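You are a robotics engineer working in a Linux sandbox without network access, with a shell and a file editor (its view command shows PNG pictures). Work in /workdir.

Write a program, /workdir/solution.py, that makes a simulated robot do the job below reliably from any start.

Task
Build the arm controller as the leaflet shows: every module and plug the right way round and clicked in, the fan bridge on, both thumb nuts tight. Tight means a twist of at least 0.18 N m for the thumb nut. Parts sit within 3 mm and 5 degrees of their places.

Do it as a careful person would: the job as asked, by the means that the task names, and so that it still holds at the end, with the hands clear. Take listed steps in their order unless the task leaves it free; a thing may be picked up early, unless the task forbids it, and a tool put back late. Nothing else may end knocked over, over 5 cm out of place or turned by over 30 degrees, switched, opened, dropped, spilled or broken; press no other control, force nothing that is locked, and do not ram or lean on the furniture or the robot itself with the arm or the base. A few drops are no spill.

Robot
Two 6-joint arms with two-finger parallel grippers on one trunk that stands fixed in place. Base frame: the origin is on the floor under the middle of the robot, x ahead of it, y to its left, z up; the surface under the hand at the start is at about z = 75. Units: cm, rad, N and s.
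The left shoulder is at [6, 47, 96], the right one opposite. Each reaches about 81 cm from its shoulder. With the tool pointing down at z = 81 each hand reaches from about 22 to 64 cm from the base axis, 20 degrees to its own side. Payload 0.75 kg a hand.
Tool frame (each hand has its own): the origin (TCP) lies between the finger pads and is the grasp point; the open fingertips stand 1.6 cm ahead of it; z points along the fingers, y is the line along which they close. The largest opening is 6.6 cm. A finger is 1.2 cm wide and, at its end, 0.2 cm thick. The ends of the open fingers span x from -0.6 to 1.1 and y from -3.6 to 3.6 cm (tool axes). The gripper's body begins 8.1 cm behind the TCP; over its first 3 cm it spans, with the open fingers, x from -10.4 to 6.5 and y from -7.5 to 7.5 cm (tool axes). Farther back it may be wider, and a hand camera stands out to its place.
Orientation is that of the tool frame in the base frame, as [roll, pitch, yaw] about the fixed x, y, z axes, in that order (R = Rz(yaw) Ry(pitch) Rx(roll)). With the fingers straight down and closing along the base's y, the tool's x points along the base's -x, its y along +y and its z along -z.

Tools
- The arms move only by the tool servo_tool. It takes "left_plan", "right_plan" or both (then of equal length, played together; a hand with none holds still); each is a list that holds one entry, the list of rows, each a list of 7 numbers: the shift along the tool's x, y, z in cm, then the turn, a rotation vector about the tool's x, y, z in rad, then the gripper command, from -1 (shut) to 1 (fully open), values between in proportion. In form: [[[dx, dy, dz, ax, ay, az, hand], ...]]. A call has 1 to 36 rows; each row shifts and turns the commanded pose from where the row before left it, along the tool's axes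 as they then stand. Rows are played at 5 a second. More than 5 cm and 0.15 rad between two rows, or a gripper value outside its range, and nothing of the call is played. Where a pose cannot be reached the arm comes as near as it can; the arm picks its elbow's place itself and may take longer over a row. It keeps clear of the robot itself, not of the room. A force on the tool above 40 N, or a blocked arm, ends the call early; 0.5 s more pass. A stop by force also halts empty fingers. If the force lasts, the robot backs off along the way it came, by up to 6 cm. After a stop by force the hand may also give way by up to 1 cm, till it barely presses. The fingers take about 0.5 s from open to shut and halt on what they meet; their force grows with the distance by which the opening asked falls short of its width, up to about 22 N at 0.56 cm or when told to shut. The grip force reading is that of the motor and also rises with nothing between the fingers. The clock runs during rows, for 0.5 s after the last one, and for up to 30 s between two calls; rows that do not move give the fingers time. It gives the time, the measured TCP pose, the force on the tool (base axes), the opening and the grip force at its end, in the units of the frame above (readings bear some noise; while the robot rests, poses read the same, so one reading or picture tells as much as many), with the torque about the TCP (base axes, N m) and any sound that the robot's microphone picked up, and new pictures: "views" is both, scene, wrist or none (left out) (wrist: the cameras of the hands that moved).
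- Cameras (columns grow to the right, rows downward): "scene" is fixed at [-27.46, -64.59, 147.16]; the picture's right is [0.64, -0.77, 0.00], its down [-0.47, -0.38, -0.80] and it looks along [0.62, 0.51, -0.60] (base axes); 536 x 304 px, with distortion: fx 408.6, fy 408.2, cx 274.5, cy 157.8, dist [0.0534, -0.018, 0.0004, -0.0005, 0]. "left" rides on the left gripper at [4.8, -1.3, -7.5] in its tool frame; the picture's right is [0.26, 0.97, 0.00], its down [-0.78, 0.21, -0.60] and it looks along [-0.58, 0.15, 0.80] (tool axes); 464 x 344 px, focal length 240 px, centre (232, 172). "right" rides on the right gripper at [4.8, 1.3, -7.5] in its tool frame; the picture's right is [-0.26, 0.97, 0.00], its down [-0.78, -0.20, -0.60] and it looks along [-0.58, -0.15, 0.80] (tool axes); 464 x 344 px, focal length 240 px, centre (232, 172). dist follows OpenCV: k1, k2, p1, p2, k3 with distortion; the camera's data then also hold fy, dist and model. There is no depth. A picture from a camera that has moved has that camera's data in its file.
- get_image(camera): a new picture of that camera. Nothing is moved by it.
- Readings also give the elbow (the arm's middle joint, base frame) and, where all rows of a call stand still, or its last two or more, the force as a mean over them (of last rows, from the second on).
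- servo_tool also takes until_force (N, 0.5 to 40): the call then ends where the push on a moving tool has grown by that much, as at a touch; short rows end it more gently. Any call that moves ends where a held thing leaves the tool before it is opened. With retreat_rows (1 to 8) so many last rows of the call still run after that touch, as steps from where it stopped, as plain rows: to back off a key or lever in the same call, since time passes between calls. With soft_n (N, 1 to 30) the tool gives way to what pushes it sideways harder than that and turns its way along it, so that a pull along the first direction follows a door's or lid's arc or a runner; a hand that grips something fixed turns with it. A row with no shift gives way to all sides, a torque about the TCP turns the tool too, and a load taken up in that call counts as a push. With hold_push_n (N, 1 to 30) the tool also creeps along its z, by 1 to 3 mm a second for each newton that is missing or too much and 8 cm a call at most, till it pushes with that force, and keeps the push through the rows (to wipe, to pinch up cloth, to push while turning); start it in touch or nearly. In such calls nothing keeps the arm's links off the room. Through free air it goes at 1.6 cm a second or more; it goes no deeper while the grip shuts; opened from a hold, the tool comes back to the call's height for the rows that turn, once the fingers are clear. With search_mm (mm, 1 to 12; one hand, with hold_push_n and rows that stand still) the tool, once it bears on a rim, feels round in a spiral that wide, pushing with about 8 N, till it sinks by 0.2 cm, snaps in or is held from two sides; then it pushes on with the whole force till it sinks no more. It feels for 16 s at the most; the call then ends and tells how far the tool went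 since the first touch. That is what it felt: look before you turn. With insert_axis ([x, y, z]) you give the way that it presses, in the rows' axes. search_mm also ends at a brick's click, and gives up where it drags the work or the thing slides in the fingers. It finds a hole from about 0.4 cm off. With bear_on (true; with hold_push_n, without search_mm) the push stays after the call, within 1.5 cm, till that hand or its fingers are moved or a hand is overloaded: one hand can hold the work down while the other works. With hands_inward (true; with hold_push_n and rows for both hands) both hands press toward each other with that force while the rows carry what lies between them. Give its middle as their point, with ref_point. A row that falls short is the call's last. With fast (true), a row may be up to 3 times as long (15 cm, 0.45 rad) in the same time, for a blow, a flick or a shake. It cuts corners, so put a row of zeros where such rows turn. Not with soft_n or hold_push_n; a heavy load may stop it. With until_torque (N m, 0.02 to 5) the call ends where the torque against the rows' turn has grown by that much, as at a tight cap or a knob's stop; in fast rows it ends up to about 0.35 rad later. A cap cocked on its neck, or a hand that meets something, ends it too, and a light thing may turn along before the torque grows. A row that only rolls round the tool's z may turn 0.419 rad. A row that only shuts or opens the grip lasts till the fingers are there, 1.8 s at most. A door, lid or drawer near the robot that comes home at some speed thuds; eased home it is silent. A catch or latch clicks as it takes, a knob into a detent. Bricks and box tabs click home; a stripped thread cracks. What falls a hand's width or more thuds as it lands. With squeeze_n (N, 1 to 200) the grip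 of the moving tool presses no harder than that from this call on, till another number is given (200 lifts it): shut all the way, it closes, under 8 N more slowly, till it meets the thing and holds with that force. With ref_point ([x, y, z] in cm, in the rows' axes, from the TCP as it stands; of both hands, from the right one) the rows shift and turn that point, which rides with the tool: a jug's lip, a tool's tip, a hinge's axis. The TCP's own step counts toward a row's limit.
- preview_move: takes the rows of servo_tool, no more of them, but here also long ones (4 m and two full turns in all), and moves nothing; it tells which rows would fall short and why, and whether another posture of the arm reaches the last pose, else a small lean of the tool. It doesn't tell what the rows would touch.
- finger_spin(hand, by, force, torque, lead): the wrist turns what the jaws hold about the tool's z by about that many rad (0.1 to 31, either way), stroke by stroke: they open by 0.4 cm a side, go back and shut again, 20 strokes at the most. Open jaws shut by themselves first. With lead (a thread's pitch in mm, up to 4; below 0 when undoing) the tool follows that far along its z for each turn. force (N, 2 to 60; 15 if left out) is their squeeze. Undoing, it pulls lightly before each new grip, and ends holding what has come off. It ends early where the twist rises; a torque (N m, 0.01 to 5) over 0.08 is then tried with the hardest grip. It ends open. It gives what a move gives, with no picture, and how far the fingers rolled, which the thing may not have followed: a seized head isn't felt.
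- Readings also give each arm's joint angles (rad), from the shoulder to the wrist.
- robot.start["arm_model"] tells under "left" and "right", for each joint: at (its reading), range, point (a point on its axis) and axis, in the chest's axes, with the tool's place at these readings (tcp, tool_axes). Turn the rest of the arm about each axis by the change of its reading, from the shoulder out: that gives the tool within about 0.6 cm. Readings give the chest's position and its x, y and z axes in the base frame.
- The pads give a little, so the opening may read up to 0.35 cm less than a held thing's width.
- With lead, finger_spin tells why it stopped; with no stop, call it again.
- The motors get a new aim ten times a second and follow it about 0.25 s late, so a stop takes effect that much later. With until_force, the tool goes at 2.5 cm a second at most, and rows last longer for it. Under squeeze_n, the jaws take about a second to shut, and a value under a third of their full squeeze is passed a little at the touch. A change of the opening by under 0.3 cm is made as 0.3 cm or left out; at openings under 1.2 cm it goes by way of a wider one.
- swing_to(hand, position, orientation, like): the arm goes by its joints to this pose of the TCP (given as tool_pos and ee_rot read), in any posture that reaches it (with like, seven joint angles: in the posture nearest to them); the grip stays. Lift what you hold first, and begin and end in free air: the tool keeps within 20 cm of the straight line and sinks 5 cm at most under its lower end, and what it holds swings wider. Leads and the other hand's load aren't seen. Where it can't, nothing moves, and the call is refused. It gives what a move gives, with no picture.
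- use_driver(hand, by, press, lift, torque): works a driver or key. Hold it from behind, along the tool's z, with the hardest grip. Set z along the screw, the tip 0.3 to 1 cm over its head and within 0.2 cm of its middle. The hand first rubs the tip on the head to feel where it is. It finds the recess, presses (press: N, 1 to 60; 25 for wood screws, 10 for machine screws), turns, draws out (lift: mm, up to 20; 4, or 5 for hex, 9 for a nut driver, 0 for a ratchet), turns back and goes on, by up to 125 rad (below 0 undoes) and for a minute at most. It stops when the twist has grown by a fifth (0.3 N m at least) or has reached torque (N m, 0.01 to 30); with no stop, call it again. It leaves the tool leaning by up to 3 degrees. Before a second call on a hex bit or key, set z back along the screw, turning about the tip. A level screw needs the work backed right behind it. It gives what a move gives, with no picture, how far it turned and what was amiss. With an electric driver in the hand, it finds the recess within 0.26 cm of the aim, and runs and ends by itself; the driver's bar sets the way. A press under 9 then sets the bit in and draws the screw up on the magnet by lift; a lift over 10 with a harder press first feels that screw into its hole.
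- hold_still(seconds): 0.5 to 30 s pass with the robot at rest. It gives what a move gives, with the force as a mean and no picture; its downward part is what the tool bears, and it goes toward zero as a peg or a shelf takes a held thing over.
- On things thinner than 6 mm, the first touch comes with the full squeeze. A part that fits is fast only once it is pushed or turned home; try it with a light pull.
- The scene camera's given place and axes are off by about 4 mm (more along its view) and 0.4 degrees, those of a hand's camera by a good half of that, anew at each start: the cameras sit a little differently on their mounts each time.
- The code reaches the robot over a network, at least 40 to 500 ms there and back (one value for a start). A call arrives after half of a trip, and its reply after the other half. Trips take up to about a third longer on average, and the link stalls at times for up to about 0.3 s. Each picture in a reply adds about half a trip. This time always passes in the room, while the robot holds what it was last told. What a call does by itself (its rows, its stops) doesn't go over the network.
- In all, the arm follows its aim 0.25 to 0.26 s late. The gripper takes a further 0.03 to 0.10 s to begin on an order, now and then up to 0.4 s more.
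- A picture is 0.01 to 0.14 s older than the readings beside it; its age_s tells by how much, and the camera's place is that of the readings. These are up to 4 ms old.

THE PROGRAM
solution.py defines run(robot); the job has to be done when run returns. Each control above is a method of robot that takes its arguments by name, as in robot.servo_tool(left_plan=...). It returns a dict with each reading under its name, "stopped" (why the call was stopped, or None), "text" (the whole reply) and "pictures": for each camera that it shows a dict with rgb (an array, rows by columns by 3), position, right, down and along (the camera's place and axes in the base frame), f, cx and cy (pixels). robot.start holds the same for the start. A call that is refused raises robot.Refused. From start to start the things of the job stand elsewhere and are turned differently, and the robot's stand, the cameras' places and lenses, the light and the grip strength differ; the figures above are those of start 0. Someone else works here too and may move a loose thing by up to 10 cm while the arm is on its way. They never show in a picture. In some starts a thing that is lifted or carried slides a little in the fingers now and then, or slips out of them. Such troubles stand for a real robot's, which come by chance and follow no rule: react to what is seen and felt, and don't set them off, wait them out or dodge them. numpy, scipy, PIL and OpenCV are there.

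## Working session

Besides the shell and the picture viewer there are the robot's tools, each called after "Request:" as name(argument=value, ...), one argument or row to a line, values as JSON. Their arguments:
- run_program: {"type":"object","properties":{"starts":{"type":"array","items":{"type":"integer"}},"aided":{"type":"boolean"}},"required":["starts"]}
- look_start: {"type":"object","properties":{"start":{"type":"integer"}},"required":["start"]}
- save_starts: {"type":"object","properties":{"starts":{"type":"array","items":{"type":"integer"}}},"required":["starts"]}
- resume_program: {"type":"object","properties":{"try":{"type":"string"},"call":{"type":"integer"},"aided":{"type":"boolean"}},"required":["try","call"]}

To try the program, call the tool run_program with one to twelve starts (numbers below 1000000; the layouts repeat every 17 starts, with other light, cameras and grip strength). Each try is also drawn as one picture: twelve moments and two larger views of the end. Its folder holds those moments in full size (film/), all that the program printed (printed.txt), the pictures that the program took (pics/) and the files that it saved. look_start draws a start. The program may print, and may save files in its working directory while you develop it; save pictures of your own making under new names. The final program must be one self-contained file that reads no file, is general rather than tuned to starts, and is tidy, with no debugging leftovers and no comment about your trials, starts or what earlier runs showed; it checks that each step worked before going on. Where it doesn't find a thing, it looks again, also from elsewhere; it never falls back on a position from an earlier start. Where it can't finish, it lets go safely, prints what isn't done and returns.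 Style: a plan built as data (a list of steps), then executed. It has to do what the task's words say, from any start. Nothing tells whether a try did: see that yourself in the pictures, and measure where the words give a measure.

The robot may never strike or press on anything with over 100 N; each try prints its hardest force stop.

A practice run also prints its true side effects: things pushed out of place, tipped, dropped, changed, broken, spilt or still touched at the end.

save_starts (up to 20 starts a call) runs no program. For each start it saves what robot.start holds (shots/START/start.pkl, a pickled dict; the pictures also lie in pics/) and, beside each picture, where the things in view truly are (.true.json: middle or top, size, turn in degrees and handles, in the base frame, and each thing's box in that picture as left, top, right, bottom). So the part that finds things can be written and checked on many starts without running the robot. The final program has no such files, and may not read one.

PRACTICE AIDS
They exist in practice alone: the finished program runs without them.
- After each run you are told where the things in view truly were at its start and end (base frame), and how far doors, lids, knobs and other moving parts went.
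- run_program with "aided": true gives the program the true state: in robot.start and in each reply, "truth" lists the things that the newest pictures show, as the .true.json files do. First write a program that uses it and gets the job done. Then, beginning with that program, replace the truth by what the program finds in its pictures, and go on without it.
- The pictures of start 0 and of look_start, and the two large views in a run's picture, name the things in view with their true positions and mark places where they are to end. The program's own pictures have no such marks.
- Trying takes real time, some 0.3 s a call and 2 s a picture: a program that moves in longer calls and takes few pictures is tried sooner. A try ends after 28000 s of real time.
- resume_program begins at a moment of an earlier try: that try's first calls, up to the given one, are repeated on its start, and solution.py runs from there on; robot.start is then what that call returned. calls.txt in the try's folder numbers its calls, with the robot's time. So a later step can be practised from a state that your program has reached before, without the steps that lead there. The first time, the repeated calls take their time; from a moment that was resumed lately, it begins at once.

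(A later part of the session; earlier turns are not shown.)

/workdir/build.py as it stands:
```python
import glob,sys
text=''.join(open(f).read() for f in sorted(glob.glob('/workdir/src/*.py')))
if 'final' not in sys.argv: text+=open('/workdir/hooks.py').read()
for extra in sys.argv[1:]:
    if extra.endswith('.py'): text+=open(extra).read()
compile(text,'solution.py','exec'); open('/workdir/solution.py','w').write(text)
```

Request:
run_program(
  starts=[365,374,375,377,379,380,386],
)

```text
start 365: the program ran to its end; ended at 2194 s after 864 calls; force stops 0; side effects: wc plug b on the floor; picture: runs/041_start365/film.png
truly, at the start (base frame, cm): fan bridge middle [48.2, 10.0, 76.2], turned -90.0 degrees; processor module middle [46.5, 28.0, 76.3], turned -90.0 degrees; regulator module middle [47.5, -4.0, 76.4], turned -90.0 degrees; relay middle [47.5, -11.0, 76.6], turned -90.0 degrees; driver module middle [40.0, 23.5, 76.5], turned -90.0 degrees; driver module middle [40.0, 30.5, 76.5], turned -90.0 degrees; driver module middle [33.5, 23.5, 76.5], turned -90.0 degrees; terminal plug middle [33.0, -3.5, 76.5], turned -90.0 degrees; terminal plug middle [33.0, -10.5, 76.5], turned -90.0 degrees; thumb nut middle [40.2, -3.5, 76.1], turned -90.0 degrees; thumb nut middle [40.2, -10.5, 76.1], turned -90.0 degrees; controller board middle [37.7, 10.0, 78.4], turned -90.0 degrees; antistatic work tray middle [40.5, 10.0, 75.5], turned -90.0 degrees; motor power cord middle [61.3, 29.2, 75.8]; controller leaflet middle [45.5, -40.6, 88.3], turned -97.0 degrees; table tennis ball middle [68.7, -13.0, 81.6], turned -90.0 degrees
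truly, at the end (base frame, cm): fan bridge middle [48.2, 10.0, 76.2], turned -90.0 degrees; processor module middle [40.3, 13.5, 78.1], turned -90.0 degrees; regulator module middle [40.3, 7.7, 78.1], turned -90.0 degrees; relay middle [41.3, 3.3, 78.3], turned -90.0 degrees; driver module middle [35.2, 15.3, 78.2], turned -91.0 degrees; driver module middle [35.2, 11.6, 78.2], turned -90.0 degrees; driver module middle [35.2, 7.9, 78.2], turned -90.0 degrees; terminal plug middle [36.9, 4.3, 78.2], turned -91.0 degrees; thumb nut middle [40.2, -3.5, 76.1], turned -90.0 degrees; thumb nut middle [40.2, -10.5, 76.1], turned -90.0 degrees; controller leaflet middle [45.5, -40.6, 88.3], turned -97.0 degrees; motor power cord middle [61.3, 29.2, 75.8]; controller board middle [37.7, 9.9, 78.4], turned -90.0 degrees; antistatic work tray middle [40.5, 10.0, 75.5], turned -90.0 degrees; ball tray middle [66.0, -44.0, 76.4], turned -90.0 degrees; motor power adapter middle [69.7, 49.4, 79.9], turned -90.0 degrees
truly, parts that move: bench power switch turns from -10 (shut) to 10 (open) degrees: 10 at the start, 10 to 10 on the way, 10 at the end
setback: the relay slipped out of the fingers
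setback: the terminal plug slipped out of the fingers
setback: no terminal plug is to be found within reach
setback: no terminal plug is to be found within reach
setback: no terminal plug is to be found within reach
setback: no terminal plug is to be found within reach
setback: no terminal plug is to be found within reach
not done: the outer terminal plug, the fan bridge, the first thumb nut, the second thumb nut
cpu 735 looks 155

start 374: the program ran to its end; ended at 3094 s after 1879 calls; force stops 0; side effects: cup green was pushed out of place; scale was pushed out of place; cup blue was pushed out of place; ball orange was pushed out of place; ball green was pushed out of place; ball tray was pushed out of place; picture: runs/041_start374/film.png
truly, at the start (base frame, cm): fan bridge middle [48.2, 5.0, 76.2], turned -90.0 degrees; processor module middle [46.5, 23.0, 76.3], turned -90.0 degrees; regulator module middle [47.5, -9.0, 76.4], turned -90.0 degrees; relay middle [47.5, -16.0, 76.6], turned -90.0 degrees; driver module middle [40.0, 18.5, 76.5], turned -90.0 degrees; driver module middle [40.0, 25.5, 76.5], turned -90.0 degrees; driver module middle [33.5, 18.5, 76.5], turned -90.0 degrees; terminal plug middle [33.0, -8.5, 76.5], turned -90.0 degrees; terminal plug middle [33.0, -15.5, 76.5], turned -90.0 degrees; thumb nut middle [40.2, -8.5, 76.1], turned -90.0 degrees; thumb nut middle [40.2, -15.5, 76.1], turned -90.0 degrees; controller board middle [37.7, 5.0, 78.4], turned -90.0 degrees; antistatic work tray middle [40.5, 5.0, 75.5], turned -90.0 degrees; controller leaflet middle [44.8, -45.0, 88.3], turned -100.0 degrees; barrel power plug middle [62.0, 4.7, 76.1], turned -124.0 degrees; motor power cord middle [61.3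, 24.2, 75.8]
truly, at the end (base frame, cm): fan bridge middle [38.4, 5.0, 80.8], turned -90.0 degrees; processor module middle [40.1, 8.7, 78.1], turned -90.0 degrees; driver module middle [35.0, 10.4, 78.2], turned -90.0 degrees; driver module middle [35.0, 3.0, 78.2], turned -90.0 degrees; terminal plug middle [33.3, -1.2, 78.2], turned -89.0 degrees; terminal plug middle [36.8, -0.6, 78.2], turned -89.0 degrees; thumb nut middle [38.3, 12.9, 81.1], turned 99.0 degrees; thumb nut middle [38.4, -2.8, 81.1], turned -11.0 degrees; motor power cord middle [61.3, 24.2, 75.8]; table tennis ball middle [68.7, -18.0, 81.6], turned -90.0 degrees; motor power adapter middle [69.7, 44.4, 79.9], turned -90.0 degrees; controller leaflet middle [64.5, -66.0, 83.5], turned -122.0 degrees; small plastic cup middle [68.7, -18.0, 77.4], turned -90.0 degrees; controller board middle [37.5, 5.0, 78.4], turned -90.0 degrees
truly, parts that move: tool box handle turns from 0 (shut) to 90 (open) degrees: -0 at the start, -0 to 90 on the way, 90 at the end; tool box lid turns from 0 (shut) to 100 (open) degrees: -0 at the start, -0 to -0 on the way, -0 at the end; top left parts cabinet drawer slides from 0 (shut) to 125 (open) mm: 0 at the start, 0 to 0 on the way, 0 at the end; battery tester slider slides from 0 (shut) to 12 (open) mm: -0 at the start, -0 to -0 on the way, -0 at the end; tool box clasp turns from 0 (shut) to 80 (open) degrees: 0 at the start, 0 to 0 on the way, 0 at the end; bench power switch turns from -10 (shut) to 10 (open) degrees: 10 at the start, 10 to 10 on the way, 10 at the end
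setback: the processor slipped out of the fingers
setback: the yellow driver slipped out of the fingers
setback: the terminal plug slipped out of the fingers
the controller is built
cpu 776 looks 213

start 375: the program ran to its end; ended at 1916 s after 1197 calls; force stops 0; side effects: none; picture: runs/041_start375/film.png
truly, at the start (base frame, cm): fan bridge middle [53.2, 10.0, 76.2], turned -90.0 degrees; processor module middle [51.5, 28.0, 76.3], turned -90.0 degrees; regulator module middle [52.5, -4.0, 76.4], turned -90.0 degrees; relay middle [52.5, -11.0, 76.6], turned -90.0 degrees; driver module middle [45.0, 23.5, 76.5], turned -90.0 degrees; driver module middle [45.0, 30.5, 76.5], turned -90.0 degrees; driver module middle [38.5, 23.5, 76.5], turned -90.0 degrees; terminal plug middle [38.0, -3.5, 76.5], turned -90.0 degrees; terminal plug middle [38.0, -10.5, 76.5], turned -90.0 degrees; thumb nut middle [45.2, -3.5, 76.1], turned -90.0 degrees; thumb nut middle [45.2, -10.5, 76.1], turned -90.0 degrees; controller board middle [42.7, 10.0, 78.4], turned -90.0 degrees; antistatic work tray middle [45.5, 10.0, 75.5], turned -90.0 degrees; barrel power plug middle [67.0, 9.7, 76.1], turned -124.0 degrees; motor power cord middle [66.3, 29.2, 75.8]; barrel power jack middle [69.6, 7.9, 76.0], turned -124.0 degrees
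truly, at the end (base frame, cm): fan bridge middle [43.0, 9.9, 80.8], turned 89.0 degrees; processor module middle [44.8, 13.5, 78.1], turned -92.0 degrees; regulator module middle [44.6, 7.7, 78.1], turned -91.0 degrees; relay middle [45.6, 3.3, 78.3], turned -92.0 degrees; driver module middle [39.7, 15.4, 78.2], turned -92.0 degrees; driver module middle [39.6, 11.7, 78.2], turned -91.0 degrees; driver module middle [39.6, 8.0, 78.2], turned -92.0 degrees; terminal plug middle [41.2, 4.4, 78.2], turned -92.0 degrees; terminal plug middle [37.7, 3.9, 78.2], turned -93.0 degrees; thumb nut middle [43.1, 17.8, 81.1], turned -114.0 degrees; thumb nut middle [42.7, 2.1, 81.1], turned 156.0 degrees; controller leaflet middle [50.0, -41.8, 88.3], turned -93.0 degrees; controller board middle [42.1, 10.0, 78.4], turned -91.0 degrees; motor power cord middle [66.3, 29.2, 75.8]; antistatic work tray middle [45.5, 10.0, 75.5], turned -90.0 degrees; bench power switch middle [67.5, 50.0, 78.1], turned to 10.0 degrees (shut -10.0, open 10.0)
truly, parts that move: bench power switch turns from -10 (shut) to 10 (open) degrees: 10 at the start, 10 to 10 on the way, 10 at the end
setback: the fan bridge slipped out of the fingers
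the controller is built
cpu 129 looks 103

start 377: the program ran to its end; ended at 2894 s after 1078 calls; force stops 0; side effects: none; picture: runs/041_start377/film.png
truly, at the start (base frame, cm): fan bridge middle [43.2, 5.0, 76.2], turned -90.0 degrees; processor module middle [41.5, 23.0, 76.3], turned -90.0 degrees; regulator module middle [42.5, -9.0, 76.4], turned -90.0 degrees; relay middle [42.5, -16.0, 76.6], turned -90.0 degrees; driver module middle [35.0, 18.5, 76.5], turned -90.0 degrees; driver module middle [35.0, 25.5, 76.5], turned -90.0 degrees; driver module middle [28.5, 18.5, 76.5], turned -90.0 degrees; terminal plug middle [28.0, -8.5, 76.5], turned -90.0 degrees; terminal plug middle [28.0, -15.5, 76.5], turned -90.0 degrees; thumb nut middle [35.2, -8.5, 76.1], turned -90.0 degrees; thumb nut middle [35.2, -15.5, 76.1], turned -90.0 degrees; controller board middle [32.7, 5.0, 78.4], turned -90.0 degrees; antistatic work tray middle [35.5, 5.0, 75.5], turned -90.0 degrees; controller leaflet middle [43.9, -44.9, 88.3], turned -99.0 degrees; table tennis ball middle [63.7, -18.0, 81.6], turned -90.0 degrees; motor power cord middle [56.3, 24.2, 75.8]
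truly, at the end (base frame, cm): fan bridge middle [41.3, 4.6, 76.2], turned -92.0 degrees; processor module middle [35.3, 8.6, 78.1], turned -90.0 degrees; regulator module middle [35.3, 2.8, 78.1], turned -90.0 degrees; relay middle [36.3, -1.6, 78.3], turned -90.0 degrees; driver module middle [30.2, 10.4, 78.2], turned -90.0 degrees; driver module middle [30.2, 6.7, 78.2], turned -90.0 degrees; driver module middle [30.2, 3.0, 78.2], turned -90.0 degrees; terminal plug middle [31.9, -0.6, 78.2], turned -90.0 degrees; terminal plug middle [28.4, -1.2, 78.2], turned -90.0 degrees; thumb nut middle [35.2, -8.5, 76.1], turned -90.0 degrees; thumb nut middle [35.2, -15.5, 76.1], turned -90.0 degrees; controller leaflet middle [43.9, -44.9, 88.3], turned -99.0 degrees; bench power switch middle [57.5, 45.0, 78.1], turned to 10.0 degrees (shut -10.0, open 10.0); motor power cord middle [56.3, 24.2, 75.8]; motor power adapter middle [64.7, 44.4, 79.9], turned -90.0 degrees; ball tray middle [61.0, -49.0, 76.4], turned -90.0 degrees
truly, parts that move: bench power switch turns from -10 (shut) to 10 (open) degrees: 10 at the start, 10 to 10 on the way, 10 at the end
setback: the terminal plug does not go in
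setback: the fan bridge slipped out of the fingers
setback: no fan bridge is to be found within reach
setback: no fan bridge is to be found within reach
setback: no fan bridge is to be found within reach
setback: no fan bridge is to be found within reach
setback: no fan bridge is to be found within reach
not done: the fan bridge, the first thumb nut, the second thumb nut
cpu 2351 looks 188

start 379: the program ran to its end; ended at 1613 s after 1159 calls; force stops 0; side effects: none; picture: runs/041_start379/film.png
truly, at the start (base frame, cm): fan bridge middle [38.2, 10.0, 76.2], turned -90.0 degrees; processor module middle [36.5, 28.0, 76.3], turned -90.0 degrees; regulator module middle [37.5, -4.0, 76.4], turned -90.0 degrees; relay middle [37.5, -11.0, 76.6], turned -90.0 degrees; driver module middle [30.0, 23.5, 76.5], turned -90.0 degrees; driver module middle [30.0, 30.5, 76.5], turned -90.0 degrees; driver module middle [23.5, 23.5, 76.5], turned -90.0 degrees; terminal plug middle [23.0, -3.5, 76.5], turned -90.0 degrees; terminal plug middle [23.0, -10.5, 76.5], turned -90.0 degrees; thumb nut middle [30.2, -3.5, 76.1], turned -90.0 degrees; thumb nut middle [30.2, -10.5, 76.1], turned -90.0 degrees; controller board middle [27.7, 10.0, 78.4], turned -90.0 degrees; antistatic work tray middle [30.5, 10.0, 75.5], turned -90.0 degrees; table tennis ball middle [58.7, -13.0, 81.6], turned -90.0 degrees; barrel power plug middle [52.0, 9.7, 76.1], turned -124.0 degrees; taped wire joint middle [54.1, 4.6, 75.5], turned -104.0 degrees
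truly, at the end (base frame, cm): fan bridge middle [28.6, 9.8, 80.8], turned -90.0 degrees; relay middle [31.3, 3.3, 78.3], turned -90.0 degrees; driver module middle [25.2, 15.3, 78.2], turned -90.0 degrees; driver module middle [25.2, 11.6, 78.2], turned -90.0 degrees; driver module middle [25.2, 7.9, 78.2], turned -89.0 degrees; terminal plug middle [26.9, 4.3, 78.2], turned -90.0 degrees; terminal plug middle [23.4, 3.7, 78.2], turned -89.0 degrees; thumb nut middle [28.5, 17.8, 81.1], turned -106.0 degrees; thumb nut middle [28.5, 2.1, 81.1], turned 22.0 degrees; controller leaflet middle [37.6, -39.3, 88.3], turned -98.0 degrees; table tennis ball middle [56.5, -39.5, 77.4], turned -90.0 degrees; motor power cord middle [51.3, 29.2, 75.8]; table tennis ball middle [58.7, -13.0, 81.6], turned -90.0 degrees; motor power adapter middle [59.7, 49.4, 79.9], turned -90.0 degrees; table tennis ball middle [54.8, -48.0, 77.4], turned -90.0 degrees; ball tray middle [56.0, -44.0, 76.4], turned -90.0 degrees
truly, parts that move: tool box clasp turns from 0 (shut) to 80 (open) degrees: 0 at the start, 0 to 0 on the way, 0 at the end
setback: the relay slipped out of the fingers
setback: the white driver slipped out of the fingers
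setback: the terminal plug slipped out of the fingers
the controller is built
cpu 201 looks 116

start 380: the program ran to its end; ended at 2407 s after 804 calls; force stops 0; side effects: none; picture: runs/041_start380/film.png
truly, at the start (base frame, cm): fan bridge middle [43.2, 20.0, 76.2], turned -90.0 degrees; processor module middle [41.5, 38.0, 76.3], turned -90.0 degrees; regulator module middle [42.5, 6.0, 76.4], turned -90.0 degrees; relay middle [42.5, -1.0, 76.6], turned -90.0 degrees; driver module middle [35.0, 33.5, 76.5], turned -90.0 degrees; driver module middle [35.0, 40.5, 76.5], turned -90.0 degrees; driver module middle [28.5, 33.5, 76.5], turned -90.0 degrees; terminal plug middle [28.0, 6.5, 76.5], turned -90.0 degrees; terminal plug middle [28.0, -0.5, 76.5], turned -90.0 degrees; thumb nut middle [35.2, 6.5, 76.1], turned -90.0 degrees; thumb nut middle [35.2, -0.5, 76.1], turned -90.0 degrees; controller board middle [32.7, 20.0, 78.4], turned -90.0 degrees; antistatic work tray middle [35.5, 20.0, 75.5], turned -90.0 degrees; controller leaflet middle [39.5, -29.5, 88.3], turned -101.0 degrees; table tennis ball middle [63.7, -3.0, 81.6], turned -90.0 degrees; taped wire joint middle [59.1, 14.6, 75.5], turned -104.0 degrees
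truly, at the end (base frame, cm): fan bridge middle [42.9, 18.5, 76.2], turned -93.0 degrees; processor module middle [35.3, 23.6, 78.1], turned -90.0 degrees; regulator module middle [35.3, 17.8, 78.1], turned -90.0 degrees; relay middle [36.4, 13.4, 78.3], turned -91.0 degrees; driver module middle [30.2, 25.4, 78.2], turned -90.0 degrees; driver module middle [30.2, 21.7, 78.2], turned -90.0 degrees; driver module middle [30.2, 18.0, 78.2], turned -90.0 degrees; terminal plug middle [31.9, 14.4, 78.2], turned -90.0 degrees; thumb nut middle [35.2, 6.5, 76.1], turned -90.0 degrees; thumb nut middle [35.2, -0.5, 76.1], turned -90.0 degrees; controller leaflet middle [39.5, -29.5, 88.3], turned -101.0 degrees; table tennis ball middle [59.8, -38.0, 77.4], turned -90.0 degrees; table tennis ball middle [61.5, -29.5, 77.4], turned -90.0 degrees; motor power cord middle [56.3, 39.2, 75.8]; controller board middle [32.7, 20.0, 78.4], turned -90.0 degrees; antistatic work tray middle [35.5, 20.0, 75.5], turned -90.0 degrees
truly, parts that move: bench power switch turns from -10 (shut) to 10 (open) degrees: 10 at the start, 10 to 10 on the way, 10 at the end
setback: the fan bridge slipped out of the fingers
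setback: no fan bridge is to be found within reach
setback: no fan bridge is to be found within reach
setback: no fan bridge is to be found within reach
setback: no fan bridge is to be found within reach
setback: no fan bridge is to be found within reach
not done: the fan bridge, the first thumb nut, the second thumb nut
cpu 2024 looks 159

start 386: the program ran to its end; ended at 2234 s after 882 calls; force stops 0; side effects: none; picture: runs/041_start386/film.png
truly, at the start (base frame, cm): fan bridge middle [53.2, 5.0, 76.2], turned -90.0 degrees; processor module middle [51.5, 23.0, 76.3], turned -90.0 degrees; regulator module middle [52.5, -9.0, 76.4], turned -90.0 degrees; relay middle [52.5, -16.0, 76.6], turned -90.0 degrees; driver module middle [45.0, 18.5, 76.5], turned -90.0 degrees; driver module middle [45.0, 25.5, 76.5], turned -90.0 degrees; driver module middle [38.5, 18.5, 76.5], turned -90.0 degrees; terminal plug middle [38.0, -8.5, 76.5], turned -90.0 degrees; terminal plug middle [38.0, -15.5, 76.5], turned -90.0 degrees; thumb nut middle [45.2, -8.5, 76.1], turned -90.0 degrees; thumb nut middle [45.2, -15.5, 76.1], turned -90.0 degrees; controller board middle [42.7, 5.0, 78.4], turned -90.0 degrees; antistatic work tray middle [45.5, 5.0, 75.5], turned -90.0 degrees; motor power cord middle [66.3, 24.2, 75.8]; barrel power plug middle [67.0, 4.7, 76.1], turned -124.0 degrees
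truly, at the end (base frame, cm): fan bridge middle [50.8, 5.5, 76.2], turned -91.0 degrees; processor module middle [45.3, 8.6, 78.1], turned -90.0 degrees; regulator module middle [45.3, 2.8, 78.1], turned -89.0 degrees; relay middle [46.3, -1.6, 78.3], turned -90.0 degrees; driver module middle [40.2, 10.4, 78.2], turned -90.0 degrees; driver module middle [40.2, 6.7, 78.2], turned -91.0 degrees; driver module middle [40.2, 3.0, 78.2], turned -90.0 degrees; terminal plug middle [41.9, -0.6, 78.2], turned -90.0 degrees; terminal plug middle [38.4, -1.2, 78.2], turned -90.0 degrees; thumb nut middle [45.2, -8.5, 76.1], turned -90.0 degrees; thumb nut middle [45.2, -15.5, 76.1], turned -90.0 degrees; controller leaflet middle [53.5, -44.2, 88.3], turned -102.0 degrees; motor power cord middle [66.3, 24.2, 75.8]; table tennis ball middle [73.7, -18.0, 81.6], turned -90.0 degrees; motor power adapter middle [74.7, 44.4, 79.9], turned -90.0 degrees; controller board middle [42.7, 5.0, 78.4], turned -90.0 degrees
truly, parts that move: bench power switch turns from -10 (shut) to 10 (open) degrees: 10 at the start, 10 to 10 on the way, 10 at the end
setback: the terminal plug slipped out of the fingers
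setback: the fan bridge slipped out of the fingers
setback: no fan bridge is to be found within reach
setback: no fan bridge is to be found within reach
setback: no fan bridge is to be found within reach
setback: no fan bridge is to be found within reach
setback: no fan bridge is to be found within reach
not done: the fan bridge, the first thumb nut, the second thumb nut
cpu 1647 looks 162
```

```bash
cd /workdir && python3 build.py final && for r in 377 380 386; do echo "=== $r"; sed -n '/TEST DROP fan/,$p' runs/041_start$r/log.txt | cut -c1-200 | head -42; done
```

```text
=== 377
## TEST DROP fan bridge 6/11 at [ 4.5  -0.34  8.43]
## setback: the fan bridge slipped out of the fingers
  look 74 left board 0.72 [-0.7 -0.9 -0.2 -0.3 -0.1 -0. ] sd [0.4 0.3 0.2]
      identify fan bridge 0.35 [42.33  4.88 75.4 ]
    hunches [('fan bridge', 0.35, [41.3, 4.8, 76.1])]
  look 75 left board 0.72 [ 0.4  0.1  0.2 -0.4 -0.3 -0. ] sd [0.1 0.1 0.1]
  look 76 left board 0.65 [-0.4 -0.8 -0.3 -0.2  0.2 -0. ] sd [0.2 0.1 0.2]
  look 77 left board 0.73 [ 0.4 -0.2 -0.2 -0.1 -0.   0.1] sd [0.2 0.2 0.2]
    settle fan bridge 3 0.33 (array([41.17,  4.46, 76.17]), array([-0.02, -0.01, -1.  ]))
  look 78 left board 0.75 [ 0.2 -0.4 -0.6  0.1  0.2  0. ] sd [0.2 0.3 0.2]
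      identify regulator 0.42 [42.07  5.24 75.4 ]
      identify fan bridge 0.41 [42.14  4.06 75.4 ]
      identify regulator 0.23 [40.18  4.35 75.4 ]
      identify terminal plug 0.21 [33.82 -2.08 77.12]
    hunches [('fan bridge', 0.41, [41.3, 4.5, 76.3]), ('fan bridge', 0.0, [40.2, 4.3, 76.4]), ('fan bridge', 0.0, [39.4, 1.9, 76.4])]
  look 79 left board 0.68 [ 0.6  0.4  0.4 -0.1 -0.2  0. ] sd [0.1 0.1 0.1]
  look 80 left board 0.74 [ 0.1  0.  -0.4 -0.1  0.1  0.1] sd [0.2 0.2 0.3]
  look 81 left board 0.68 [ 0.4 -0.1  0.1 -0.   0.   0.1] sd [0.1 0.1 0.2]
    settle fan bridge 3 0.30 (array([41.04,  4.48, 76.49]), array([-0.01,  0.01, -1.  ]))
  look 82 left board 0.73 [ 0.  -0.3 -0.2  0.  -0.1  0.1] sd [0.5 0.5 0.3]
      identify fan bridge 0.37 [42.21  4.22 75.4 ]
    hunches [('fan bridge', 0.37, [41.2, 4.5, 76.1])]
  look 83 left board 0.74 [-0.3  0.1 -0.   0.2 -0.1  0. ] sd [0.6 0.4 0.5]
      identify regulator 0.35 [34.55  2.93 79.05]
    hunches [('fan bridge', 0.0, [34.6, 2.9, 80.0])]
  look 84 left board 0.74 [ 0.5  0.3  0.2 -0.2 -0.2 -0. ] sd [0.2 0.2 0.2]
  look 85 left board 0.68 [ 0.1 -0.3 -0.2  0.   0.1 -0.1] sd [0.2 0.2 0.3]
  look 86 left board 0.70 [ 0.6  0.1 -0.1 -0.1  0.   0.1] sd [0.1 0.2 0.2]
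    settle fan bridge 3 0.00 False
  look 87 left board 0.79 [ 0.5 -0.2 -0.1 -0.   0.   0. ] sd [0.5 0.3 0.4]
      identify fan bridge 0.22 [41.29 -3.31 75.4 ]
      identify terminal plug 0.21 [26.06  6.09 75.4 ]
  look 88 left board 0.66 [-0.  -0.5 -0.   0.  -0.  -0.1] sd [0.4 0.4 0.3]
      identify regulator 0.43 [41.98  5.38 75.4 ]
      identify fan bridge 0.37 [40.23  4.44 75.4 ]
    hunches [('fan bridge', 0.37, [41.0, 4.4, 76.3]), ('fan bridge', 0.0, [39.1, 1.4, 76.4])]
  look 89 left board 0.17 [ 0.  -0.1 -0.1  0.  -0.   0. ] sd [0.5 0.5 0.6]
  look 90 right board 0.81 [ 0.3  0.4  0.5  0.  -0.  -0.1] sd [0.5 0.4 0.6]
  look 91 right board 0.76 [ 0.5 -0.3 -0.9 -0.2  0.1 -0. ] sd [0.4 0.4 0.3]
      identify regulator 0.49 [42.    3.94 75.4 ]
      identify regulator 0.21 [48.6  23.16 75.  ]
      identify processor 0.24 [48.93  5.87 75.  ]
=== 380
## TEST DROP fan bridge 5/10 at [ 4.95 -0.26  8.37]
## setback: the fan bridge slipped out of the fingers
  look 54 left board 0.80 [ 0.1 -0.7  0.1 -0.3 -0.2 -0.2] sd [0.3 0.3 0.2]
      identify fan bridge 0.40 [44.83 19.37 75.4 ]
    hunches [('fan bridge', 0.4, [43.7, 19.2, 76.2]), ('fan bridge', 0.0, [41.3, 18.6, 76.4]), ('fan bridge', 0.0, [41.2, 21.9, 76.4])]
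  look 55 left board 0.78 [ 0.3  0.7  0.4 -0.2 -0.   0.1] sd [0.2 0.1 0.2]
  look 56 left board 0.73 [-0.1 -0.3  0.6 -0.  -0.3  0. ] sd [0.2 0.2 0.4]
  look 57 left board 0.77 [ 0.3  0.1 -0.2 -0.1  0.2  0.1] sd [0.1 0.1 0.3]
    settle fan bridge 3 0.31 (array([43.63, 18.86, 76.34]), array([-0.01, -0.01, -1.  ]))
  look 58 left board 0.78 [ 0.5  0.1  0.  -0.1 -0.3 -0. ] sd [0.2 0.1 0.1]
  look 59 left board 0.77 [-0.2 -0.2  0.5 -0.1 -0.1  0.1] sd [0.2 0.2 0.3]
  look 60 left board 0.82 [ 0.2  0.3 -0.3 -0.   0.   0.1] sd [0.1 0.1 0.2]
    settle fan bridge 3 0.33 (array([43.6 , 18.87, 76.33]), array([-0.  ,  0.01, -1.  ]))
  look 61 left board 0.77 [ 0.2 -0.2 -0.2 -0.3 -0.4 -0. ] sd [0.1 0.1 0.1]
  look 62 left board 0.70 [-0.  -0.5  0.   0.  -0.  -0.1] sd [0.1 0.1 0.2]
  look 63 left board 0.76 [-0.   0.1  0.3  0.  -0.   0. ] sd [0.1 0.2 0.2]
    settle fan bridge 3 0.35 (array([43.57, 18.99, 76.33]), array([-0.01, -0.  , -1.  ]))
  look 64 left board 0.81 [-0.5 -0.7 -0.1 -0.1  0.1 -0. ] sd [0.2 0.2 0.2]
      identify processor 0.42 [27.93 12.27 77.12]
      identify terminal plug 0.26 [34.83 13.22 77.12]
      identify terminal plug 0.20 [46.06 15.84 75.4 ]
      identify relay 0.34 [37.64 12.55 79.63]
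    hunches [('fan bridge', 0.0, [42.7, 18.3, 76.4])]
  look 65 left board 0.79 [ 0.2 -0.  -0.2  0.  -0.1 -0. ] sd [0.5 0.5 0.3]
      identify fan bridge 0.45 [44.73 19.15 75.4 ]
    hunches [('fan bridge', 0.45, [43.7, 18.9, 76.2]), ('fan bridge', 0.0, [41.3, 18.7, 76.4])]
  look 66 left board 0.86 [-0.6 -0.2 -0.1  0.  -0.2 -0. ] sd [0.5 0.4 0.4]
      identify regulator 0.40 [35.53 18.51 79.01]
    hunches [('fan bridge', 0.0, [35.5, 18.5, 80.0])]
  look 67 left board 0.76 [ 0.8  0.2  0.5 -0.1 -0.2 -0. ] sd [0.2 0.2 0.2]
  look 68 left board 0.80 [ 0.1  0.   0.1 -0.1 -0.   0.1] sd [0.2 0.2 0.2]
  look 69 left board 0.82 [-0.2  0.2 -0.4 -0.   0.1  0. ] sd [0.1 0.2 0.2]
    settle fan bridge 3 0.00 False
  look 70 left board 0.76 [ 0.2  0.2 -0.3  0.1  0.   0. ] sd [0.5 0.4 0.5]
      identify regulator 0.41 [40.6  12.48 75.4 ]
      identify terminal plug 0.26 [27.07 21.58 75.4 ]
      identify terminal plug 0.28 [27.04 24.76 75.4 ]
  look 71 left board 0.84 [-0.  -0.2 -0.  -0.  -0.1 -0.1] sd [0.4 0.3 0.3]
      identify regulator 0.43 [44.71 19.44 75.4 ]
      identify regulator 0.38 [42.82 18.27 75.4 ]
    hunches [('fan bridge', 0.0, [42.8, 18.3, 76.4])]
  look 72 left board 0.80 [-0.2 -0.2 -0.1  0.1 -0.  -0. ] sd [0.5 0.5 0.6]
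=== 386
## TEST DROP fan bridge 5/10 at [ 4.57 -0.13  8.67]
## setback: the fan bridge slipped out of the fingers
  look 66 left board 0.79 [-0.  -0.1 -0.8 -0.1 -0.4 -0.2] sd [0.3 0.2 0.1]
      identify fan bridge 0.43 [51.8   5.55 75.4 ]
    hunches [('fan bridge', 0.43, [50.7, 5.7, 76.1])]
  look 67 left board 0.79 [ 0.5  0.1 -0.3 -0.2 -0.3 -0.1] sd [0.2 0.1 0.1]
  look 68 left board 0.65 [-0.3  0.4  0.2 -0.1  0.3 -0.1] sd [0.1 0.1 0.2]
  look 69 left board 0.73 [ 0.3  0.8  0.2  0.1 -0.2  0.1] sd [0.1 0.1 0.2]
    settle fan bridge 3 0.41 (array([50.67,  5.88, 76.24]), array([-0.09, -0.  , -1.  ]))
  look 70 left board 0.79 [ 0.  -0.7  0.2 -0.1  0.2  0. ] sd [0.2 0.2 0.2]
      identify regulator 0.37 [51.55  6.66 75.4 ]
      identify regulator 0.40 [51.9   5.61 75.4 ]
    hunches [('fan bridge', 0.0, [51.6, 6.7, 76.4]), ('fan bridge', 0.0, [51.9, 5.6, 76.4]), ('fan bridge', 0.0, [49.8, 5.3, 76.4]), ('fan bridge', 0.0, [49.3, 2.6, 76.4]), ('fan bridge', 0.0, [49.1, 
  look 71 left board 0.76 [ 0.6  0.  -0.3 -0.  -0.4  0.1] sd [0.2 0.1 0.1]
  look 72 left board 0.73 [-0.2  0.  -0.  -0.   0.3 -0.1] sd [0.2 0.2 0.3]
  look 73 left board 0.75 [0.2 0.5 0.  0.1 0.  0. ] sd [0.1 0.1 0.2]
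    settle fan bridge 3 0.38 (array([50.75,  5.86, 76.08]), array([-0.05,  0.01,  1.  ]))
  look 74 left board 0.77 [ 0.7  0.1 -0.3  0.  -0.4  0.1] sd [0.2 0.1 0.2]
  look 75 left board 0.72 [-0.4  0.2 -0.3 -0.1  0.3 -0. ] sd [0.2 0.2 0.3]
  look 76 left board 0.83 [-0.   0.6  0.3  0.   0.   0. ] sd [0.2 0.2 0.3]
    settle fan bridge 3 0.18 (array([49.82,  4.15, 79.14]), array([-0.44,  0.01, -0.9 ]))
  look 77 left board 0.80 [ 0.2 -0.1 -0.3 -0.1 -0.2 -0. ] sd [0.4 0.4 0.3]
      identify fan bridge 0.36 [51.68  5.64 75.4 ]
    hunches [('fan bridge', 0.36, [50.7, 6.0, 76.2])]
  look 78 left board 0.81 [ 0.1  0.3 -0.3  0.1 -0.1 -0. ] sd [0.5 0.4 0.5]
      identify terminal plug 0.42 [50.07  4.83 75.4 ]
      identify regulator 0.39 [44.57  3.57 79.02]
    hunches [('fan bridge', 0.0, [50.1, 4.8, 76.4]), ('fan bridge', 0.0, [44.6, 3.6, 80.0])]
  look 79 left board 0.80 [ 0.7 -0.1  0.1 -0.1 -0.4 -0. ] sd [0.2 0.2 0.2]
  look 80 left board 0.74 [-0.  -0.2 -0.1  0.   0.2 -0.1] sd [0.2 0.2 0.3]
  look 81 left board 0.73 [ 0.3  0.3 -0.2 -0.1  0.1  0.1] sd [0.1 0.2 0.2]
    settle fan bridge 3 0.03 (array([47.98,  4.45, 81.25]), array([-0.49,  0.07, -0.87]))
  look 82 right board 0.80 [ 0.5 -0.7 -0.4 -0.  -0.2  0.1] sd [0.6 0.4 0.5]
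  look 83 right board 0.78 [ 0.   0.4 -0.2  0.3 -0.3 -0.1] sd [0.3 0.3 0.2]
      identify regulator 0.34 [51.69  5.77 75.4 ]
    hunches [('fan bridge', 0.0, [51.7, 5.8, 76.4])]
  look 84 left board 0.48 [-0.3 -0.1 -0.1  0.  -0.1 -0. ] sd [0.6 0.6 0.7]
  look 85 right board 0.82 [-0.3 -0.1  0.2  0.1 -0.1 -0.1] sd [0.5 0.4 0.5]
  look 86 right board 0.81 [-0.2 -0.8  0.4 -0.1 -0.   0. ] sd [0.4 0.4 0.3]
      identify regulator 0.44 [51.44  5.39 75.4 ]
    hunches [('fan bridge', 0.0, [51.4, 5.4, 76.4])]
  look 87 left board 0.77 [-0.1 -0.1 -0.1  0.  -0.  -0. ] sd [0.6 0.5 0.6]
```

```bash
cd /workdir && for r in 365 374; do echo "=== $r"; grep -n "##\|route\|settle\|hunch\|^==\|pick" runs/041_start$r/log.txt | cut -c1-190 | head -95; done
```

```text
=== 365
1:== look_over_kit () t 0
34:== plug_in ('processor', 'processor') t 36
35:  route processor 0.2 left  0.1s
36:pick processor left across [ 1. -0.  0.] tilt -0.00  at [46.21 28.24 75.4 ] call 11
55:== plug_in ('regulator', 'regulator') t 133
56:  route regulator 4.3 left  0.1s
57:pick regulator left across [-1.  0.  0.] tilt 0.36  at [47.23 -3.84 75.4 ] call 57
88:== plug_in ('relay', 'relay') t 298
89:  route relay 9.5 right spot [36.18 -3.29] up [0. 0. 1.] 0.2s
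90:pick relay right across [-1.  0.  0.] tilt 0.12  at [ 47.31 -10.89  75.4 ] call 155
106:  route relay 2.0 left  0.4s
107:pick relay left across [0. 1. 0.] tilt -0.12  at [36.21 -3.33 75.4 ] call 204
115:## TEST DROP relay 1/11 at [ -0.17 -12.99   3.25]
116:## setback: the relay slipped out of the fingers
119:    hunches [('relay', 0.91, [37.3, -2.9, 76.6]), ('relay', 0.0, [37.7, 1.5, 81.1])]
123:    settle relay 3 0.87 (array([37.26, -2.87, 76.59]), array([-0.,  0.,  1.]))
124:  route relay 1.0 left  0.5s
125:pick relay left across [0. 1. 0.] tilt -0.12  at [37.26 -2.87 75.42] call 238
144:== plug_in ('red driver', 'BASE') t 577
145:  route red driver 0.2 left  0.2s
146:pick red driver left across [0. 1. 0.] tilt 0.00  at [39.75 23.65 75.4 ] call 293
165:== plug_in ('yellow driver', 'LIFT') t 668
166:  route yellow driver 7.4 left  0.1s
167:pick yellow driver left across [0. 1. 0.] tilt 0.00  at [39.7  30.77 75.41] call 348
186:== plug_in ('white driver', 'GRIP') t 754
187:  route white driver 0.1 left  0.2s
188:pick white driver left across [-0. -1.  0.] tilt 0.00  at [33.23 23.63 75.4 ] call 399
213:== plug_in ('terminal plug', 'inner terminal') t 887
214:  route terminal plug 0.4 left  0.4s
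215:  route terminal plug 2.6 left  0.2s
216:pick terminal plug left across [-1.  0.  0.] tilt -0.00  at [32.74 -3.42 75.42] call 480
235:== plug_in ('terminal plug', 'outer terminal') t 987
236:  route terminal plug 2.5 left  0.2s
237:pick terminal plug left across [-1.  0.  0.] tilt 0.24  at [ 32.7  -10.38  75.4 ] call 538
245:## TEST DROP terminal plug 10/12 at [-4.18 -6.5   5.18]
247:## setback: the terminal plug slipped out of the fingers
249:    hunches [('terminal plug', 0.0, [30.7, 7.2, 76.4])]
253:    settle terminal plug 3 0.00 False
259:    hunches [('terminal plug', 0.0, [30.8, 6.1, 76.4]), ('terminal plug', 0.0, [30.8, 3.8, 76.4])]
263:    settle terminal plug 3 0.00 False
268:    hunches [('terminal plug', 0.0, [30.1, 1.7, 77.0]), ('terminal plug', 0.0, [31.1, 6.8, 76.4])]
272:    settle terminal plug 3 0.00 False
278:    hunches [('terminal plug', 0.0, [29.6, 5.3, 76.0]), ('terminal plug', 0.0, [30.8, 6.6, 76.4]), ('terminal plug', 0.0, [30.7, 4.4, 76.4]), ('terminal plug', 0.0, [29.5, 2.9, 76.0]), (
282:    settle terminal plug 3 0.00 False
286:    settle terminal plug 3 0.00 False
290:    settle terminal plug 3 0.33 (array([39.  ,  2.8 , 78.29]), array([ 0.49, -0.87, -0.07]))
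297:## setback: no terminal plug is to be found within reach
299:    hunches [('terminal plug', 0.0, [30.7, 6.4, 76.4])]
303:    settle terminal plug 3 0.00 False
311:    hunches [('terminal plug', 0.0, [30.8, 7.6, 76.4]), ('terminal plug', 0.0, [30.8, 5.6, 76.4]), ('terminal plug', 0.0, [30.8, 3.4, 76.4])]
315:    settle terminal plug 3 0.00 False
320:    hunches [('terminal plug', 0.0, [30.1, 3.3, 77.0]), ('terminal plug', 0.0, [31.1, 6.3, 76.4])]
324:    hunches [('terminal plug', 0.0, [29.5, 6.2, 76.0]), ('terminal plug', 0.0, [30.7, 5.4, 76.4]), ('terminal plug', 0.0, [30.7, 7.6, 76.4]), ('terminal plug', 0.0, [30.7, 3.1, 76.4]), (
328:    settle terminal plug 3 0.00 False
332:    settle terminal plug 3 0.34 (array([39.21,  2.68, 78.29]), array([-0.02,  0.99, -0.1 ]))
334:    hunches [('terminal plug', 0.0, [30.2, 5.7, 77.0])]
340:## setback: no terminal plug is to be found within reach
342:    hunches [('terminal plug', 0.0, [30.6, 6.0, 76.4]), ('terminal plug', 0.0, [29.6, 6.7, 76.0])]
346:    settle terminal plug 3 0.00 False
354:    hunches [('terminal plug', 0.0, [30.8, 7.4, 76.4]), ('terminal plug', 0.0, [30.8, 5.3, 76.4])]
358:    hunches [('terminal plug', 0.0, [30.1, 1.5, 77.0])]
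362:    settle terminal plug 3 0.00 False
368:    hunches [('terminal plug', 0.0, [29.5, 5.4, 76.0]), ('terminal plug', 0.0, [30.8, 6.8, 76.4]), ('terminal plug', 0.0, [29.5, 3.1, 76.0]), ('terminal plug', 0.0, [37.6, 2.4, 81.1]), (
372:    settle terminal plug 3 0.00 False
376:    settle terminal plug 3 0.35 (array([39.16,  3.01, 78.45]), array([ 0.04,  0.93, -0.36]))
381:    hunches [('terminal plug', 0.0, [30.3, 3.1, 77.0])]
384:## setback: no terminal plug is to be found within reach
385:## setback: no terminal plug is to be found within reach
386:## setback: no terminal plug is to be found within reach
387:== draw_back () t 2186
388:## not done: the outer terminal plug, the fan bridge, the first thumb nut, the second thumb nut
=== 374
1:== look_over_kit () t 0
37:    hunches [('red driver', 0.46, [39.2, 18.4, 76.5])]
42:    hunches [('red driver', 0.39, [39.3, 18.5, 76.5])]
54:== plug_in ('processor', 'processor') t 123
55:  route processor 0.2 left  0.1s
56:pick processor left across [ 1. -0.  0.] tilt -0.00  at [46.51 22.94 75.4 ] call 31
61:    hunches [('processor', 0.8, [47.8, 17.7, 76.3]), ('processor', 0.8, [47.8, 17.7, 76.3]), ('processor', 0.0, [47.6, 20.3, 76.4])]
65:    hunches [('processor', 0.71, [47.9, 17.6, 76.3])]
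69:    settle processor 3 0.74 (array([47.79, 17.59, 76.33]), array([ 0., -0.,  1.]))
70:  route processor 0.2 left  0.1s
71:pick processor left across [ 1. -0.  0.] tilt -0.00  at [47.8  17.59 75.39] call 41
79:## TEST DROP processor 9/11 at [2.82 3.62 7.79]
80:## setback: the processor slipped out of the fingers
87:    hunches [('processor', 0.44, [36.3, 8.1, 78.3]), ('processor', 0.38, [36.2, 7.9, 78.3]), ('processor', 0.0, [36.7, 9.8, 78.1]), ('processor', 0.0, [38.6, 9.7, 78.1])]
91:    settle processor 3 0.48 (array([37.57,  8.26, 77.61]), array([-0.08,  0.23, -0.97]))
95:    settle processor 3 0.44 (array([37.92,  8.77, 77.46]), array([-0.02,  0.33, -0.95]))
99:    settle processor 3 0.43 (array([37.94,  8.75, 77.31]), array([-0.05,  0.31, -0.95]))
104:    hunches [('processor', 0.79, [37.6, 8.4, 78.0]), ('processor', 0.48, [37.3, 7.4, 78.1]), ('processor', 0.43, [54.4, 8.0, 76.2])]
108:    settle processor 3 0.02 (array([56.65,  5.1 , 81.61]), array([-0.89,  0.45, -0.02]))
113:    hunches [('processor', 0.0, [36.6, 9.5, 78.1])]
118:    hunches [('processor', 0.0, [36.2, 8.6, 78.1])]
123:    hunches [('processor', 0.74, [37.5, 8.5, 78.1]), ('processor', 0.74, [37.5, 8.5, 78.1])]
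129:    hunches [('processor', 0.46, [36.4, 8.2, 78.3])]
139:    hunches [('processor', 0.7, [37.5, 8.5, 78.1]), ('processor', 0.69, [37.5, 8.5, 78.1]), ('processor', 0.43, [37.8, 9.5, 78.1])]
143:    hunches [('processor', 0.0, [38.3, 7.5, 78.1]), ('processor', 0.0, [36.9, 6.4, 78.1]), ('processor', 0.0, [37.9, 10.5, 78.1]), ('processor', 0.0, [37.3, 8.0, 78.1]), ('processor', 0.
147:    settle processor 3 0.47 (array([37.43,  8.28, 77.52]), array([ 0.19, -0.05, -0.98]))
151:    settle processor 3 0.61 (array([37.59,  8.37, 77.75]), array([ 0.01, -0.01, -1.  ]))
152:  route processor 32.5 left spot [45.09 20.18] up [ 0.01 -0.01 -1.  ] 0.5s
153:pick processor left across [1. 0. 0.] tilt -0.00 MAKESHIFT at [37.6   8.37 78.69] call 105
169:    settle processor 3 0.68 (array([45.08, 20.3 , 76.21]), array([-0.04, -0.  , -1.  ]))
170:  route processor 20.9 left spot [35.65 22.56] up [-0.99 -0.   -0.1 ] 0.6s
171:pick processor left across [-0.  1.  0.] tilt 0.58  at [45.06 20.34 77.15] call 152
191:    settle processor 3 0.63 (array([35.85, 22.57, 76.65]), array([0.99, 0.01, 0.12]))
192:  route processor 30.3 left spot [35.38 23.28] up [0.99 0.01 0.12] 0.4s
193:pick processor left across [ 0. -0.  1.] tilt -0.00  at [35.15 21.95 76.54] call 203
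209:    settle processor 3 0.66 (array([36.05, 23.02, 76.65]), array([ 0.97, -0.01,  0.25]))
210:  route processor 16.3 left spot [36.32 23.23] up [-0.01  0.    1.  ] 0.5s
211:pick processor left across [ 0. -1. -0.] tilt 0.58  at [35.14 23.08 76.42] call 261
224:  route processor 1.8 left  0.1s
225:pick processor left across [-1.  0.  0.] tilt 0.24  at [36.53 23.02 75.4 ] call 304
244:== plug_in ('regulator', 'regulator') t 1056
245:  route regulator 2.6 right  0.2s
246:pick regulator right across [-1.  0.  0.] tilt -0.24  at [47.32 -9.08 75.4 ] call 349
271:== plug_in ('relay', 'relay') t 1156
272:  route relay 7.7 right spot [ 47.7  -12.92] up [0. 0. 1.] 0.5s
273:pick relay right across [-1.  0.  0.] tilt 0.12  at [ 47.17 -16.13  75.4 ] call 424
286:  route relay 0.5 right  0.2s
287:pick relay right across [0. 1. 0.] tilt -0.00  at [ 47.81 -12.74  75.4 ] call 479
306:== plug_in ('red driver', 'BASE') t 1299
307:  route red driver 1.2 left  0.2s
308:pick red driver left across [-0. -1.  0.] tilt -0.00  at [39.8  18.42 75.4 ] call 543
327:== plug_in ('yellow driver', 'LIFT') t 1369
328:  route yellow driver 5.7 left  0.1s
329:pick yellow driver left across [-0. -1.  0.] tilt -0.00  at [39.87 25.32 75.43] call 592
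337:## TEST DROP yellow driver 9/18 at [-3.8   9.47  5.46]
338:## setback: the yellow driver slipped out of the fingers
353:    hunches [('white driver', 0.83, [33.3, 20.3, 76.3]), ('yellow driver', 0.78, [34.5, 16.2, 76.3]), ('white driver', 0.65, [28.8, 27.6, 75.9]), ('white driver', 0.55, [28.7, 21.8, 75.9
357:    settle white driver 3 0.77 (array([33.25, 20.24, 76.33]), array([ 0.04, -0.99, -0.13]))
361:    settle yellow driver 3 0.74 (array([34.42, 16.26, 76.25]), array([ 0.03, -0.99, -0.13]))
362:  route yellow driver 45.9 left spot [41.03 16.83] up [ 0.03 -0.99 -0.13] 0.8s
363:pick yellow driver left across [-1. -0.  0.] tilt 0.00 MAKESHIFT at [33.83 15.34 76.39] call 633
379:    settle yellow driver 3 0.75 (array([42.18, 16.9 , 76.25]), array([ 0.01, -0.99, -0.17]))
380:  route yellow driver 38.1 left spot [42.18 25.72] up [-0.   -0.3   0.95] 0.4s
381:pick yellow driver left across [-1.  0. -0.] tilt 0.58  at [41.12 16.68 76.44] call 685
397:    settle yellow driver 3 0.77 (array([42.1 , 25.78, 76.49]), array([-0.01, -0.01,  1.  ]))
398:  route yellow driver 8.6 left  0.1s
399:pick yellow driver left across [0. 1. 0.] tilt 0.01  at [42.08 25.77 75.39] call 739
418:== plug_in ('white driver', 'GRIP') t 1722
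419:  route white driver 40.0 left spot [32.23 20.17] up [ 0.01 -0.99 -0.14] 0.9s
420:pick white driver left across [ 1.  0. -0.] tilt 0.00  at [33.28 19.23 76.5 ] call 793
436:    settle white driver 3 0.74 (array([33.33, 19.96, 76.35]), array([-0.03, -0.99, -0.15]))
437:  route white driver 34.1 left spot [33.37 25.82] up [ 0.   -0.29  0.96] 0.4s
438:pick white driver left across [-1.  0. -0.] tilt 0.58  at [32.24 19.99 76.51] call 847
454:    settle white driver 3 0.69 (array([33.46, 25.89, 76.52]), array([-0.03,  0.  ,  1.  ]))
455:  route white driver 8.2 left  0.1s
456:pick white driver left across [0. 1. 0.] tilt 0.03  at [33.44 25.9  75.42] call 900
475:== plug_in ('terminal plug', 'inner terminal') t 1956
476:  route terminal plug 2.4 right  0.2s
477:  route terminal plug 1.5 right  0.4s
478:pick terminal plug right across [-1.  0.  0.] tilt 0.00  at [32.64 -8.59 75.41] call 951
486:## TEST DROP terminal plug 4/9 at [-2.07 -8.81  7.01]
487:## setback: the terminal plug slipped out of the fingers
498:    hunches [('terminal plug', 0.83, [35.3, -10.4, 76.5]), ('terminal plug', 0.0, [39.1, -2.2, 78.1])]
502:    settle terminal plug 3 0.79 (array([ 35.43, -10.48,  76.53]), array([ 0., -1.,  0.]))
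503:  route terminal plug 1.5 right  0.2s
504:  route terminal plug 25.0 right spot [37.11 -9.89] up [ 0. -1.  0.] 0.9s
505:pick terminal plug right across [-1.  0.  0.] tilt 0.12  at [ 32.61 -15.58  75.41] call 990
530:== plug_in ('terminal plug', 'outer terminal') t 2146
531:  route terminal plug 25.7 right spot [ 37.12 -12.96] up [-0.02 -1.   -0.01] 1.2s
532:pick terminal plug right across [-0. -0.  1.] tilt -0.00  at [ 35.38 -11.65  76.53] call 1061
548:    settle terminal plug 3 0.81 (array([ 35.71, -13.09,  76.49]), array([-0.01, -1.  ,  0.02]))
549:  route terminal plug 17.7 right spot [ 33.25 -12.89] up [ 0.   -0.12  0.99] 0.8s
550:pick terminal plug right across [-1.  0. -0.] tilt 0.58  at [ 36.81 -13.14  76.48] call 1116
566:    settle terminal plug 3 0.87 (array([ 33.39, -12.9 ,  76.37]), array([0., 0., 1.]))
567:  route terminal plug 0.4 right  0.3s
```

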